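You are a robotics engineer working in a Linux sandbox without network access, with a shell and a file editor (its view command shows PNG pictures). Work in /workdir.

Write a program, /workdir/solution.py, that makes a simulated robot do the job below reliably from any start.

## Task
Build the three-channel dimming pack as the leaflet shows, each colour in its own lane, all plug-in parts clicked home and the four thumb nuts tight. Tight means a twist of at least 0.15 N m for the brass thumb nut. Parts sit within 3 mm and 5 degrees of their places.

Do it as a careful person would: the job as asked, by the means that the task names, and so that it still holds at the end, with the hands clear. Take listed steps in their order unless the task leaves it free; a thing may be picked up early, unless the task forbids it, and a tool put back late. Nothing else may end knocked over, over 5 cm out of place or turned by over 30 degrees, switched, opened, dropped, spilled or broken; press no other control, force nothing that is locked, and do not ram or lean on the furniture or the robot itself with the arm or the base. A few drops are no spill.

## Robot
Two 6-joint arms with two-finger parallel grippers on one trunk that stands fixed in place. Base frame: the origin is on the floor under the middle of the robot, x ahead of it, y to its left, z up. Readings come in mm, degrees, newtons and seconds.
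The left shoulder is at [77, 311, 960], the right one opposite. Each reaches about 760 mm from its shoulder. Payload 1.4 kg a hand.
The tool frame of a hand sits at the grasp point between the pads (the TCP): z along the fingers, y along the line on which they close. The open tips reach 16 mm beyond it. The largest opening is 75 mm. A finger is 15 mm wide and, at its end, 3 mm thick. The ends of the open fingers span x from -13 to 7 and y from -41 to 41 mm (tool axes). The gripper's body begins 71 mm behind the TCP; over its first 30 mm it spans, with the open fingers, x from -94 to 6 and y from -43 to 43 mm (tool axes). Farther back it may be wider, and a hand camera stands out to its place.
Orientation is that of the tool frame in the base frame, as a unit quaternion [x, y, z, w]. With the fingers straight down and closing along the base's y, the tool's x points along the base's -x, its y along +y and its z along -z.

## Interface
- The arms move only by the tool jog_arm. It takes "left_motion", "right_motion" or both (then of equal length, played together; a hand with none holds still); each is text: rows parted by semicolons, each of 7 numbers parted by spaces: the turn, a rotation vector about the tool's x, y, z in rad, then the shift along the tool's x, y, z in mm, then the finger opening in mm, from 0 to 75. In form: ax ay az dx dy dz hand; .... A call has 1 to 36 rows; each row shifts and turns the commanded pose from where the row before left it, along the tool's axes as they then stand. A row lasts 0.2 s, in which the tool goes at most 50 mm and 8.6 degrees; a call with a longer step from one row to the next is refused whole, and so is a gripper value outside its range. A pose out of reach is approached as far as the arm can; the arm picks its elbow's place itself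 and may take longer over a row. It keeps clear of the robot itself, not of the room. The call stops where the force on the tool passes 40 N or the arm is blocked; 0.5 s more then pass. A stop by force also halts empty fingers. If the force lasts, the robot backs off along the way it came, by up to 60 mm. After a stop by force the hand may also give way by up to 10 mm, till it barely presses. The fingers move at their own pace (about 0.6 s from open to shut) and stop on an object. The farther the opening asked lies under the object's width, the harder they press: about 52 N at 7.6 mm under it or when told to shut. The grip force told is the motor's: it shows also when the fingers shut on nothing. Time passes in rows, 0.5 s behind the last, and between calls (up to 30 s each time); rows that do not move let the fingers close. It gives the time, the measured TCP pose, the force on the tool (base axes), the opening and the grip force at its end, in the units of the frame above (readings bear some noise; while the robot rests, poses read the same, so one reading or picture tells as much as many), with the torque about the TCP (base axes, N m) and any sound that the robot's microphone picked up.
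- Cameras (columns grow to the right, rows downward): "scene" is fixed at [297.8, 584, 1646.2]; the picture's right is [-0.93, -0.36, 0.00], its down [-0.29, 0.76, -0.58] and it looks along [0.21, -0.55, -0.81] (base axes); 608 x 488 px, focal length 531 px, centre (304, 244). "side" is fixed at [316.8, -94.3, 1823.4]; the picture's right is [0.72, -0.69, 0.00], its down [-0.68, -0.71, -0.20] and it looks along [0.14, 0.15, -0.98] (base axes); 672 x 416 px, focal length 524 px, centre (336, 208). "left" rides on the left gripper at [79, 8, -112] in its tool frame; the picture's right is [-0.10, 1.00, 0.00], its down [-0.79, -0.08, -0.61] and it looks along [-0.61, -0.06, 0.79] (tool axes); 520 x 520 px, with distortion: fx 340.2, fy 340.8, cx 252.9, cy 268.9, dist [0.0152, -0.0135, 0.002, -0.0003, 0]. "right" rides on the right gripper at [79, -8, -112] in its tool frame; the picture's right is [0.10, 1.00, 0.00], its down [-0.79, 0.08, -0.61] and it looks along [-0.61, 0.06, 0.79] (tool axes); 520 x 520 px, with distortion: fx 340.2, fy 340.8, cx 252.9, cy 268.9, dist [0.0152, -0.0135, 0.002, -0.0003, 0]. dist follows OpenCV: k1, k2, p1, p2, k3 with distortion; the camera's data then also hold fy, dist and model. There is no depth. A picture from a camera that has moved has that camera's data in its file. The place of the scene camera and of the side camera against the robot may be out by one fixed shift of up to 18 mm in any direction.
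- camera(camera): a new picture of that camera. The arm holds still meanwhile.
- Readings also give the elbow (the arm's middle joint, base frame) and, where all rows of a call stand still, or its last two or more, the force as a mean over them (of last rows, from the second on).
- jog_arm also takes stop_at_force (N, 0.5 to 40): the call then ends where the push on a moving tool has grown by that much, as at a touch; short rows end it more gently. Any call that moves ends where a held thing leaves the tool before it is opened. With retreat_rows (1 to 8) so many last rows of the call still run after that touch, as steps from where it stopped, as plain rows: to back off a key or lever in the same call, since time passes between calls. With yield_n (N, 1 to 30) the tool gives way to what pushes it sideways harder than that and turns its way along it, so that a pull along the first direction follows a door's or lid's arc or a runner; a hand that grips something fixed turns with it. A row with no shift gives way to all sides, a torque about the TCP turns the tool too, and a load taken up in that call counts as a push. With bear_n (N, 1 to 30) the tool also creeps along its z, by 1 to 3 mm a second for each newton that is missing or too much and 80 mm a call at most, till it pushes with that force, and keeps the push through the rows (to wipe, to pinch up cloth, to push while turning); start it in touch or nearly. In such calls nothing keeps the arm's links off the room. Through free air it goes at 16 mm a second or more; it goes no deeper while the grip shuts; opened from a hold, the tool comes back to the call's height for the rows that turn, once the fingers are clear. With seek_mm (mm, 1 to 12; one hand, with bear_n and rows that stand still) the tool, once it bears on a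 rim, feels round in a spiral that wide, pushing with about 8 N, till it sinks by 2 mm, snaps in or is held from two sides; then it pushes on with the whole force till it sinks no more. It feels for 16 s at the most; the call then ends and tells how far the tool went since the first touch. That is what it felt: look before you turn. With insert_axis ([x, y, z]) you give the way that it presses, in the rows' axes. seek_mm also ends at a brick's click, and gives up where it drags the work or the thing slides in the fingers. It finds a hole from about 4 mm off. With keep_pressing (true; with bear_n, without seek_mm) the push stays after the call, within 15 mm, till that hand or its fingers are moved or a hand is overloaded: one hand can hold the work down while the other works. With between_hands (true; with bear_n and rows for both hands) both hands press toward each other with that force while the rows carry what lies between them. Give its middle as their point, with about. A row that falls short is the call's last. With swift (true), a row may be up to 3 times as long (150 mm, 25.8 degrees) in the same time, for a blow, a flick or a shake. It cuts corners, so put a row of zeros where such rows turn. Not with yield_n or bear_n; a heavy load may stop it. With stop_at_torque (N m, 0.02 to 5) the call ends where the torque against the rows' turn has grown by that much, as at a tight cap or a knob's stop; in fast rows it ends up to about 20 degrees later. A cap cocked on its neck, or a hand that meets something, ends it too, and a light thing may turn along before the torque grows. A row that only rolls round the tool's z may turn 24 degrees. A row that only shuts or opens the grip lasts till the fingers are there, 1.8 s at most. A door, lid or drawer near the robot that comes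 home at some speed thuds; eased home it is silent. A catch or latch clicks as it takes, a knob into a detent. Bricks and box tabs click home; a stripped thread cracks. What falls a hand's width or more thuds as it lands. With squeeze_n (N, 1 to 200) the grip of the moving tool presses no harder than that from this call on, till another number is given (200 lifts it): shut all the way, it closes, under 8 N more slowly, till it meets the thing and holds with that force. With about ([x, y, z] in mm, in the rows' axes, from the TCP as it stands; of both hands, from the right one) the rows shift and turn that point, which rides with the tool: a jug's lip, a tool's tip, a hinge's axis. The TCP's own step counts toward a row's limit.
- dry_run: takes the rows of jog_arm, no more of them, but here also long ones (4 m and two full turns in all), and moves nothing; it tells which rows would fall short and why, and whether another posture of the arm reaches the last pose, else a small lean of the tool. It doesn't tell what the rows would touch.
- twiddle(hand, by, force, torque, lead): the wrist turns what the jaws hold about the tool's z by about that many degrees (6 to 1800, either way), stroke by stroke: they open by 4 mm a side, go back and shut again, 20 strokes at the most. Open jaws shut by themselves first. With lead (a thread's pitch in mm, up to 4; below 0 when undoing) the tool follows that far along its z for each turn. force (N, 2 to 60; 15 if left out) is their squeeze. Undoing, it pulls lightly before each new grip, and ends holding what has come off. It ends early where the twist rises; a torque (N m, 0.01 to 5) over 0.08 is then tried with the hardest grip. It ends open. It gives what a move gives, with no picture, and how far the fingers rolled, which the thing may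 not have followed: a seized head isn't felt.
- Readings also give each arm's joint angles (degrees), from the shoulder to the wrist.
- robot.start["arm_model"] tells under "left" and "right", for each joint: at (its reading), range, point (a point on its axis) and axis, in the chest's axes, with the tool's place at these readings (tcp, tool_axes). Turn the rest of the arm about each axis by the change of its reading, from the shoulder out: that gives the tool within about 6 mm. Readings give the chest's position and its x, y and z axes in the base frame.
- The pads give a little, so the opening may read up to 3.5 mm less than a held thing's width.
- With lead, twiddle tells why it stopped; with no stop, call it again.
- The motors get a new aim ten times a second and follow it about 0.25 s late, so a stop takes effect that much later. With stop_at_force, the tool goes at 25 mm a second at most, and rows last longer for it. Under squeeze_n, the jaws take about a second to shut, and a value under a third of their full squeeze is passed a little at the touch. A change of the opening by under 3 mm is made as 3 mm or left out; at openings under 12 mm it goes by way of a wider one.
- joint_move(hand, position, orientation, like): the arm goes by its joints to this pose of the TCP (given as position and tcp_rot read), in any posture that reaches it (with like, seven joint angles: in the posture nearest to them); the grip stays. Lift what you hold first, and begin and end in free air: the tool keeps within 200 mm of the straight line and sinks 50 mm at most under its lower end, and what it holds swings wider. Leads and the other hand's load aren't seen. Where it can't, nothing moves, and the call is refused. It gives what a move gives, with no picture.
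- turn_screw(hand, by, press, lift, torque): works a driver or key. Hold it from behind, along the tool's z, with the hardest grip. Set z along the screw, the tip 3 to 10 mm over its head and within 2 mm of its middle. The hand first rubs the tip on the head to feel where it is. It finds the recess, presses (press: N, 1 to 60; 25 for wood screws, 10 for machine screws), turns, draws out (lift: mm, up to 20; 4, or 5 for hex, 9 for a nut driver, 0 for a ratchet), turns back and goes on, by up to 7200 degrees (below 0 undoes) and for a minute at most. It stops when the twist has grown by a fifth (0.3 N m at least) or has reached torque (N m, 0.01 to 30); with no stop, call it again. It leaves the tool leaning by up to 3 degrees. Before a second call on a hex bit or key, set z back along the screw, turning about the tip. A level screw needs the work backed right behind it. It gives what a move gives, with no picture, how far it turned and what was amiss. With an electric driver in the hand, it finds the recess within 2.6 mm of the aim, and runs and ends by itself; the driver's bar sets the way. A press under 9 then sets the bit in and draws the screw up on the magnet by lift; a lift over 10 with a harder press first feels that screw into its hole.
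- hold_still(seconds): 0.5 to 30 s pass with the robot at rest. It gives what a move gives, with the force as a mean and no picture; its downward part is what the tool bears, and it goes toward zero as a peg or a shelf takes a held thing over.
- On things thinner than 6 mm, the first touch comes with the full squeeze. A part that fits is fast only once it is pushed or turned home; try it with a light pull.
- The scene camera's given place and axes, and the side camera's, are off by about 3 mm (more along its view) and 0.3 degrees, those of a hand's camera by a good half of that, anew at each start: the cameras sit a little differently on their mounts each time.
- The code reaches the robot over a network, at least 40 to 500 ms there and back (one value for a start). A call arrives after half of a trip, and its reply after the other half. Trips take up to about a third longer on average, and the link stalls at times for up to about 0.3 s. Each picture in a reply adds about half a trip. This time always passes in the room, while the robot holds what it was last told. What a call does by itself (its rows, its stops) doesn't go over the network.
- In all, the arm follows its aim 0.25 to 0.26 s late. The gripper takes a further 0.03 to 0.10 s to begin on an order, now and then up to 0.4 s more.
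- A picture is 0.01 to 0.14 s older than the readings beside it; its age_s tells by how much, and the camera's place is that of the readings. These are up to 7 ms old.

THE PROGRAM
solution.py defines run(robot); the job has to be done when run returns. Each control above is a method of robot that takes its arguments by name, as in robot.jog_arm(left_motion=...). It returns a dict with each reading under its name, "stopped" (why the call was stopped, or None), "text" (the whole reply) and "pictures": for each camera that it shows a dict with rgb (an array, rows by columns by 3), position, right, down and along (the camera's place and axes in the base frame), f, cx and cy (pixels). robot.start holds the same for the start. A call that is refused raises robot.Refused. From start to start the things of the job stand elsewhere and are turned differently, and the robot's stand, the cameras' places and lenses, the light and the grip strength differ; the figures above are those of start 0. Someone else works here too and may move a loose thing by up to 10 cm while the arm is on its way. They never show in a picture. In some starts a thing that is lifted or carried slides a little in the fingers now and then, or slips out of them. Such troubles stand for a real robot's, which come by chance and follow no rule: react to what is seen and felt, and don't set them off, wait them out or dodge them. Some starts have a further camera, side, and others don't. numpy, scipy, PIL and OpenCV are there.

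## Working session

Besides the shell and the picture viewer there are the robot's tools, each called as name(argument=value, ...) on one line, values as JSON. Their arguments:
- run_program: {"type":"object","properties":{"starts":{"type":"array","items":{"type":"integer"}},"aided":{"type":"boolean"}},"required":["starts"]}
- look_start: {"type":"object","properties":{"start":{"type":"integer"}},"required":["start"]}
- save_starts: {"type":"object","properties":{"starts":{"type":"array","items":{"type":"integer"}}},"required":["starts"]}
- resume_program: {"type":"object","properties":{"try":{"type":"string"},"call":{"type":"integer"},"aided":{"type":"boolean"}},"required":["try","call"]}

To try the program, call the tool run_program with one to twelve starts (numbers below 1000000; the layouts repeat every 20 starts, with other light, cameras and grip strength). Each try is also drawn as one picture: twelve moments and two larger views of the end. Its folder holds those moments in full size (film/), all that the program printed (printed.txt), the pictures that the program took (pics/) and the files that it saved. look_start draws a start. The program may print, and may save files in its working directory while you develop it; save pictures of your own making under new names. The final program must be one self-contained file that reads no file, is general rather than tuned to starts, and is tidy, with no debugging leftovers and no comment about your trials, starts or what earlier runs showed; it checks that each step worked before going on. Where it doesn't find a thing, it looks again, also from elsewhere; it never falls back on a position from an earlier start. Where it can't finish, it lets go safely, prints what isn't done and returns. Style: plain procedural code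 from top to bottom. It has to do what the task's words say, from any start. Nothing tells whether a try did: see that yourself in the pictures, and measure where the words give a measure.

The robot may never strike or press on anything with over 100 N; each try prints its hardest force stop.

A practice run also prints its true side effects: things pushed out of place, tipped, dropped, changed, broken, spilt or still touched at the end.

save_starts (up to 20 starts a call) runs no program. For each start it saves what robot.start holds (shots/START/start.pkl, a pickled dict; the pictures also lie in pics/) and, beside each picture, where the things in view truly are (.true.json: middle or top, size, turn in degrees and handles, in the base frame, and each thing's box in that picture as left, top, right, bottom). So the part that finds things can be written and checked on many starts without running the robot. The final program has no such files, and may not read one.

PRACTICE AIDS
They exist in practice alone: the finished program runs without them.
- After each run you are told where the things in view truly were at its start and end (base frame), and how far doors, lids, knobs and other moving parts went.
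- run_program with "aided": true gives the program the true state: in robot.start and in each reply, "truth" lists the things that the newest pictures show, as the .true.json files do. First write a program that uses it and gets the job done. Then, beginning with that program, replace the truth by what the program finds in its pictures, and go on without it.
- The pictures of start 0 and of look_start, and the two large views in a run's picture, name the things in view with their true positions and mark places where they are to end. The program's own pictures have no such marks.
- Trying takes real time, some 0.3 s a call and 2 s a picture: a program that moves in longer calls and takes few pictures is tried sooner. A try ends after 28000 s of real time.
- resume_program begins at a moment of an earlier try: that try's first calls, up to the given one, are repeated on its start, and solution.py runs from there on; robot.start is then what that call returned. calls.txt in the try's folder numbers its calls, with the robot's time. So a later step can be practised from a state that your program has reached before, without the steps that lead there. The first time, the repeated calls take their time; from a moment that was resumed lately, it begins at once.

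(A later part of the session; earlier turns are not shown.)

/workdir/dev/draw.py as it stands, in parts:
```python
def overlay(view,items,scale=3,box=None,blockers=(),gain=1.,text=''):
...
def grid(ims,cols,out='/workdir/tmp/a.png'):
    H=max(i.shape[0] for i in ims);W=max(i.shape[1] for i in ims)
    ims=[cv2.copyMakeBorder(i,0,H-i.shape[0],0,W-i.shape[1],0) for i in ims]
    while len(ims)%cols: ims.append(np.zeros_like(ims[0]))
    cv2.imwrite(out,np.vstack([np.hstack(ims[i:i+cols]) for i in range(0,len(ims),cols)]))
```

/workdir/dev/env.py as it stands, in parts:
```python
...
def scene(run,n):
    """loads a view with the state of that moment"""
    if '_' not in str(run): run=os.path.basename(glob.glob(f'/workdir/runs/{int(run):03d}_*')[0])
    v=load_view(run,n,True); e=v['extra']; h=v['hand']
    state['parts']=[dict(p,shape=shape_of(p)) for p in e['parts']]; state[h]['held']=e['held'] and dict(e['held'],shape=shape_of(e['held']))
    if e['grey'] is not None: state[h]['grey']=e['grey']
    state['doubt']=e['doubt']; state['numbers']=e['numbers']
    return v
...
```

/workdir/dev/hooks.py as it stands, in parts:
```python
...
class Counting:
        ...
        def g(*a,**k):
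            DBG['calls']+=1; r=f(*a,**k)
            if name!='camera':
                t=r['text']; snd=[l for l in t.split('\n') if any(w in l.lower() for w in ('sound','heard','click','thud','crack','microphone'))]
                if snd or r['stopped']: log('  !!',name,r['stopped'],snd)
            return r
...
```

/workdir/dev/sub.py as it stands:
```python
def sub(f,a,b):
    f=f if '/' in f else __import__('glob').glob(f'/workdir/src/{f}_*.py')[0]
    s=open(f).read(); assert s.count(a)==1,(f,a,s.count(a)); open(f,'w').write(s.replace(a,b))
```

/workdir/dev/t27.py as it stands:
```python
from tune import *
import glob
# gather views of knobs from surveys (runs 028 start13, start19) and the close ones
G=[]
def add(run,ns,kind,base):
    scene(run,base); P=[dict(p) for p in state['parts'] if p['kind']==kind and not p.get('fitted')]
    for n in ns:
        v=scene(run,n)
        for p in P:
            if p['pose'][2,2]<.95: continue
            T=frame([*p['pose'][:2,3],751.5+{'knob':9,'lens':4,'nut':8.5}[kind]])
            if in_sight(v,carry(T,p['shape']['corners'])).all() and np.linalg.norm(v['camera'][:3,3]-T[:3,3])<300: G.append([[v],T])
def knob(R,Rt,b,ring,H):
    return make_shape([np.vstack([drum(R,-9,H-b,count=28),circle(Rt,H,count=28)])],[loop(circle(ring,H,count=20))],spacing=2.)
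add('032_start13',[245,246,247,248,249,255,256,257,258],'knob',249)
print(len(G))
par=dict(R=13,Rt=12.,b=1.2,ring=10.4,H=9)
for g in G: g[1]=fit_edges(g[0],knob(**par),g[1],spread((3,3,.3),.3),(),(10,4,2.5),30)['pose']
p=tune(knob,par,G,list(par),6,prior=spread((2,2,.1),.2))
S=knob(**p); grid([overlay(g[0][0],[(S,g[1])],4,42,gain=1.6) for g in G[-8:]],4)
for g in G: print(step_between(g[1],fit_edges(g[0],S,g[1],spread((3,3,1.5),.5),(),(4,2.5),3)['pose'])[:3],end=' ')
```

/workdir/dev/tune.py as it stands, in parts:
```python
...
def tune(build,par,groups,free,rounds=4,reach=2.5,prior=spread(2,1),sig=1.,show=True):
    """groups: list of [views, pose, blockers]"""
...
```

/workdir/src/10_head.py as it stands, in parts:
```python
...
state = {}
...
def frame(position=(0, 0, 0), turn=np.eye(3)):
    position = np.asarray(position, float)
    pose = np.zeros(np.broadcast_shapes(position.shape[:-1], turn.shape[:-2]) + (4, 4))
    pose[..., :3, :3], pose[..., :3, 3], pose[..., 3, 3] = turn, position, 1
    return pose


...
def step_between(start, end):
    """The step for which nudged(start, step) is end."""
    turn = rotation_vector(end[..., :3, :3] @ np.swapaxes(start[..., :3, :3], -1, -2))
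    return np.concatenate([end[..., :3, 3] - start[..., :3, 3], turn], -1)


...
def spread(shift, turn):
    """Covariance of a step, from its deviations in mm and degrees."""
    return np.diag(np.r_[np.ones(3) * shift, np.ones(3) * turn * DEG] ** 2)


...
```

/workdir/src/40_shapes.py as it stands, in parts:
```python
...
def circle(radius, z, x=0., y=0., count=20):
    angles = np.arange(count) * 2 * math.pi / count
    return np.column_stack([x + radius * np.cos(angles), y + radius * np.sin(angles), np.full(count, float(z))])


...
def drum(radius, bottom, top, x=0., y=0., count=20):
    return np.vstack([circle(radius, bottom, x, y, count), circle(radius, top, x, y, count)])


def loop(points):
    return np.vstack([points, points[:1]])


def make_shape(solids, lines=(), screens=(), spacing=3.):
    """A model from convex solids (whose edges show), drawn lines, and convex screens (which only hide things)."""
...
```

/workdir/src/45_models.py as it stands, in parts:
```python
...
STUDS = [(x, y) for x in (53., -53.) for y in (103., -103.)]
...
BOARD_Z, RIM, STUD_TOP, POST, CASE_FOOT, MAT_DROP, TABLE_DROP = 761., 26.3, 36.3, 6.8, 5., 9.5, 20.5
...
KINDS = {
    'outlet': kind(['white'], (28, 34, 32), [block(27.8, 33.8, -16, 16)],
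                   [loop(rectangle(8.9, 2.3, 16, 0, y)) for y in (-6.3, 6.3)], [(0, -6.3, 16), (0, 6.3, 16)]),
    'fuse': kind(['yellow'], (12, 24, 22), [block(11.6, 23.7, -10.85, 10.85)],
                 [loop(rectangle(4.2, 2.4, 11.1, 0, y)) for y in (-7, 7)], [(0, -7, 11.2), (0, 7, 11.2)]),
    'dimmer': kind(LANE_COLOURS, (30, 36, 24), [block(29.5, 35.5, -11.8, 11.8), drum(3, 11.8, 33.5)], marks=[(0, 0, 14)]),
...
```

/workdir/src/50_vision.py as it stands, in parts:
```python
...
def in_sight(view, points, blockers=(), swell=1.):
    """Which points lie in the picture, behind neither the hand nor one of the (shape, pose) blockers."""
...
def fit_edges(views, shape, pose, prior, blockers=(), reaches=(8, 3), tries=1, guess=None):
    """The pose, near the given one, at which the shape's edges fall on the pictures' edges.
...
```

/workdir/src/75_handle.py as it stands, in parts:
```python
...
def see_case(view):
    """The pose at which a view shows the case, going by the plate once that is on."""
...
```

View /workdir/tmp/a.png

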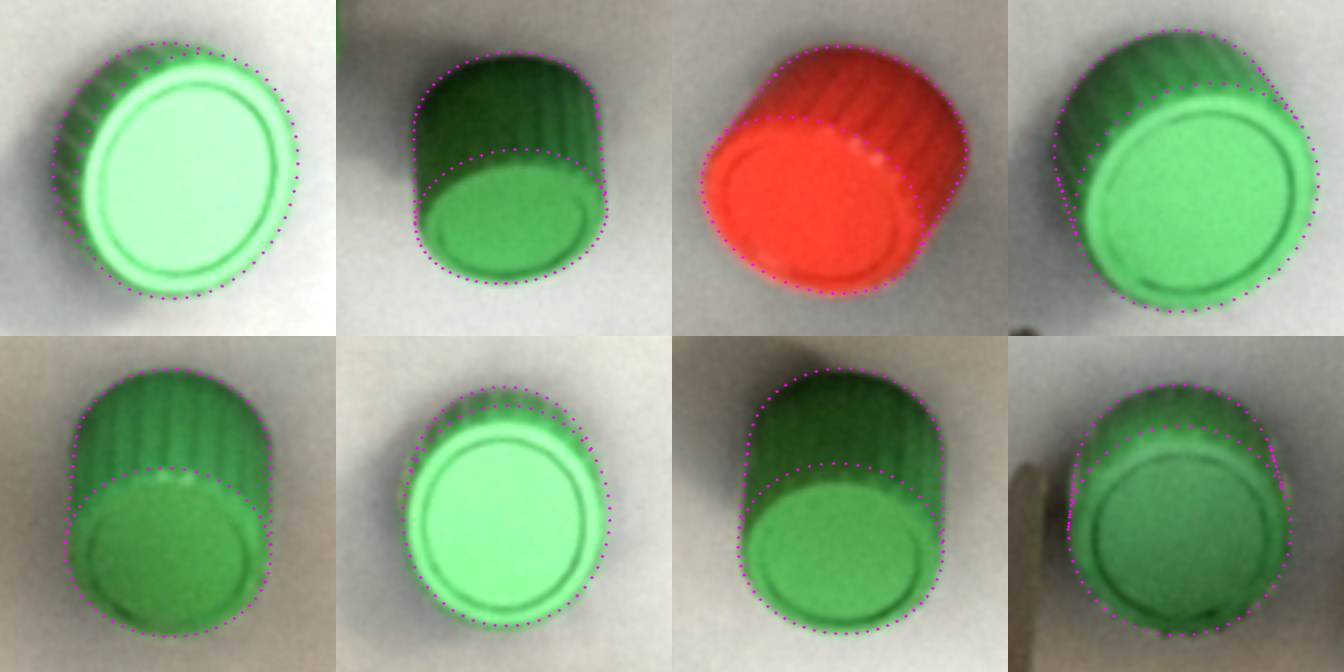

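```bash
cd /workdir/dev; sed -i 's/^def knob.*/def knob(R,Rm,Rt,zm,ring,H):/; s/return make_shape(\[np.vstack(\[drum(R,-9,H-b,count=28),circle(Rt,H,count=28)\])\]/return make_shape([np.vstack([circle(R,-9,count=28),circle(Rm,zm,count=28),circle(Rt,H,count=28)])]/; s/^par=dict.*/par=dict(R=13.4,Rm=13.3,zm=7.5,Rt=12.4,ring=10.4,H=9)/; s/p=tune(knob,par,G,list(par),6/p=tune(knob,par,G,["R","Rm","Rt","ring","H"],6/' t27.py; python3 t27.py
```

```text
12
match 0.716 R=13.88 Rm=13.37 Rt=13.16 ring=10.49 H=8.67
   last step [-0.04 -0.03  0.03 -0.02  0.05]
[-0.   -0.04 -0.09] [-0.04  0.09  0.09] [0.26 2.77 1.98] [ 0.06 -0.22 -0.64] [-0.27 -0.33  1.37] [ 0.32  0.43 -0.6 ] [-0.11  0.18  0.18] [ 0.23  0.15 -0.57] [ 0.07 -0.14 -0.32] [ 0.3  -0.06 -1.89] [ 0.07  0.08 -0.2 ] [ 0.    0.05 -0.32] 
```

View /workdir/tmp/a.png

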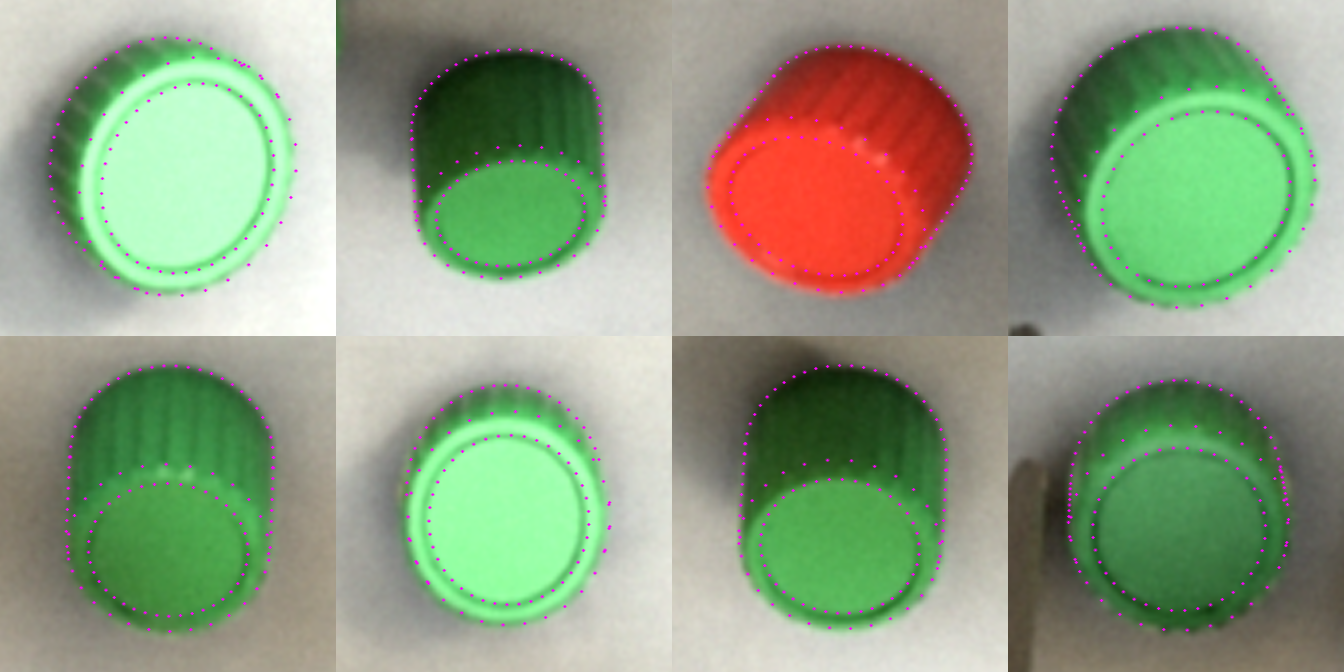

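```bash
cd /workdir/dev; python3 - <<'E'
s=open('t27.py').read()
s=s.replace("[loop(circle(ring,H,count=20))]","[loop(circle(Rt+.05,H+.05,count=28))]").replace("par=dict(R=13.4,Rm=13.3,zm=7.5,Rt=12.4,ring=10.4,H=9)","par=dict(R=13.6,Rm=13.,zm=8.,Rt=12.,ring=10.4,H=9.6)").replace('["R","Rm","Rt","ring","H"]','["R","Rm","Rt","zm","H"]')
s=s.replace("return make_shape([np.vstack([circle(R,-9,count=28),circle(Rm,zm,count=28),circle(Rt,H,count=28)])],[loop(circle(Rt+.05,H+.05,count=28))],spacing=2.)","return make_shape([np.vstack([circle(R,-9,count=28),circle(Rt,H,count=28)])],spacing=2.)").replace('["R","Rm","Rt","zm","H"]','["R","Rt","H"]').replace("Rt=12.,","Rt=12.2,")
open('t27.py','w').write(s)
E
python3 t27.py
```

```text
12
match 0.848 R=13.94 Rt=12.85 H=9.27
   last step [-0.01  0.04 -0.03]
[-0.02  0.09  0.05] [ 0.1  -0.24 -0.49] [0.11 1.24 0.8 ] [-0.11  0.4   0.84] [-0.26 -0.14  1.85] [ 0.18  0.25 -0.38] [-0.    0.02 -0.02] [-0.26 -0.21  0.7 ] [ 0.07 -0.01 -0.24] [ 0.44 -0.19 -4.31] [ 0.18  0.2  -0.44] [-0.   -0.14  0.45] 
```

View /workdir/tmp/a.png

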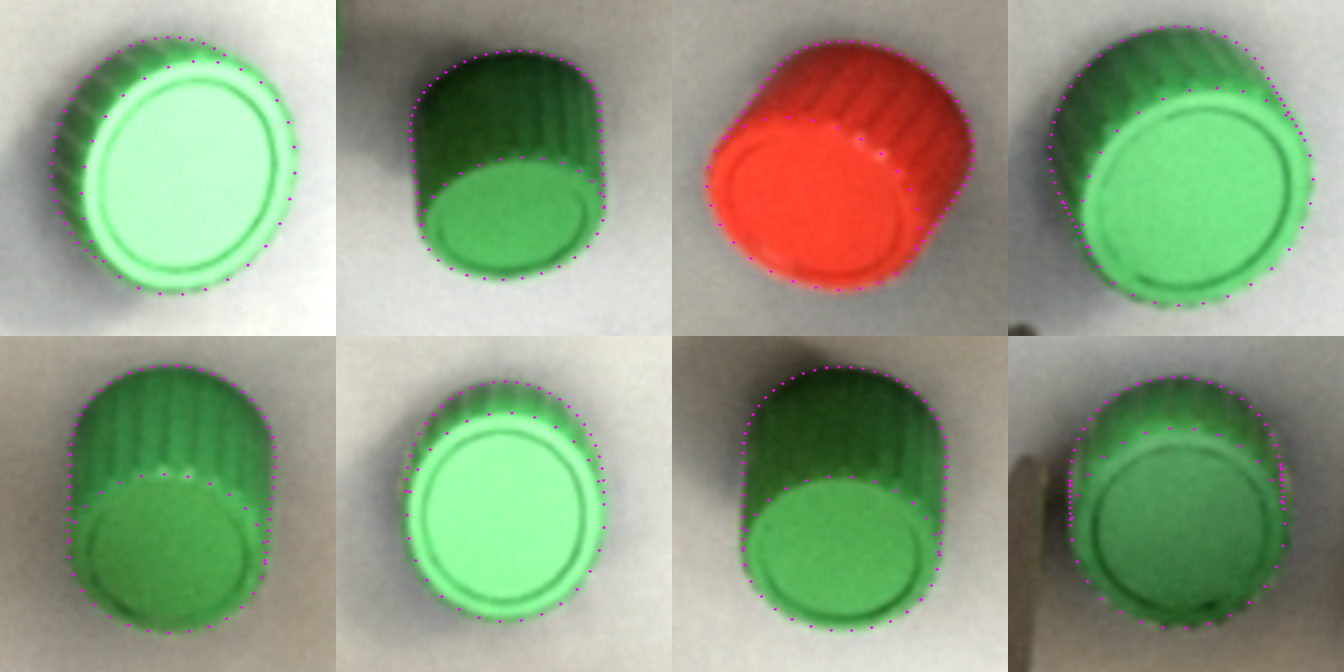

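```bash
cd /workdir/dev; python3 - <<'E'
from sub import sub
sub('45',"[drum(13, -9, 9, count=28)], marks=[(0, 0, -9)], round_body=True)","[np.vstack([circle(13.85, -9, count=28), circle(12.8, 9.2, count=28)])],\n                 marks=[(0, 0, -9)], round_body=True)")
E
cat > t28.py <<'E'
from tune import *
G=[]
def nut(R,H,B,hole):
    return make_shape([drum(R,B,H,count=28),drum(7.1,-8.5,B)],[loop(circle(hole,H,count=12))],spacing=2.)
for n,(x,y) in [(n,STUDS[1]) for n in (207,208)]+[(n,STUDS[2]) for n in (243,244,245)]+[(n,STUDS[2]) for n in (251,252,253,254,260,261,262,263,264)]+[(n,STUDS[1]) for n in (251,252,253,254,260,261,262,263,264)]:
    v=scene(32,n); state['station']=state['case']; 
    def log(*a): pass
    T=see_case(v)@frame([x,y,RIM+3+8.5])
    if in_sight(v,T[None,:3,3]).all(): G.append([[v],T]); print(n,step_between(T,fit_edges([v],KINDS['nut']['shape'],T,spread((1.5,1.5,1.5),.3),(),(5,2.5),10)['pose'])[:3],end=';')
print(len(G))
par=dict(R=11.9,H=4.5,B=-4.5,hole=3.9)
p=tune(nut,par,G,list(par),5,prior=spread((.4,.4,.1),.1),reach=3.5)
S=nut(**p); grid([overlay(g[0][0],[(S,g[1])],4,42,gain=1.2) for g in G[:3]+G[-5:]],4)
E
python3 t28.py
```

```text
207 [-0.25 -0.37 -1.53];208 [-0.47 -0.61 -1.08];243 [-1.    0.01 -1.4 ];244 [-1.02 -0.4  -0.8 ];245 [-1.   -0.05 -1.3 ];251 [-0.38 -0.74 -0.69];252 [-0.77 -0.38 -0.33];253 [-0.26 -0.85 -0.81];254 [-0.8  -0.38 -0.26];9
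match 0.653 R=11.95 H=4.26 B=-3.89 hole=3.25
   last step [-0.  0.  0. -0.]
```

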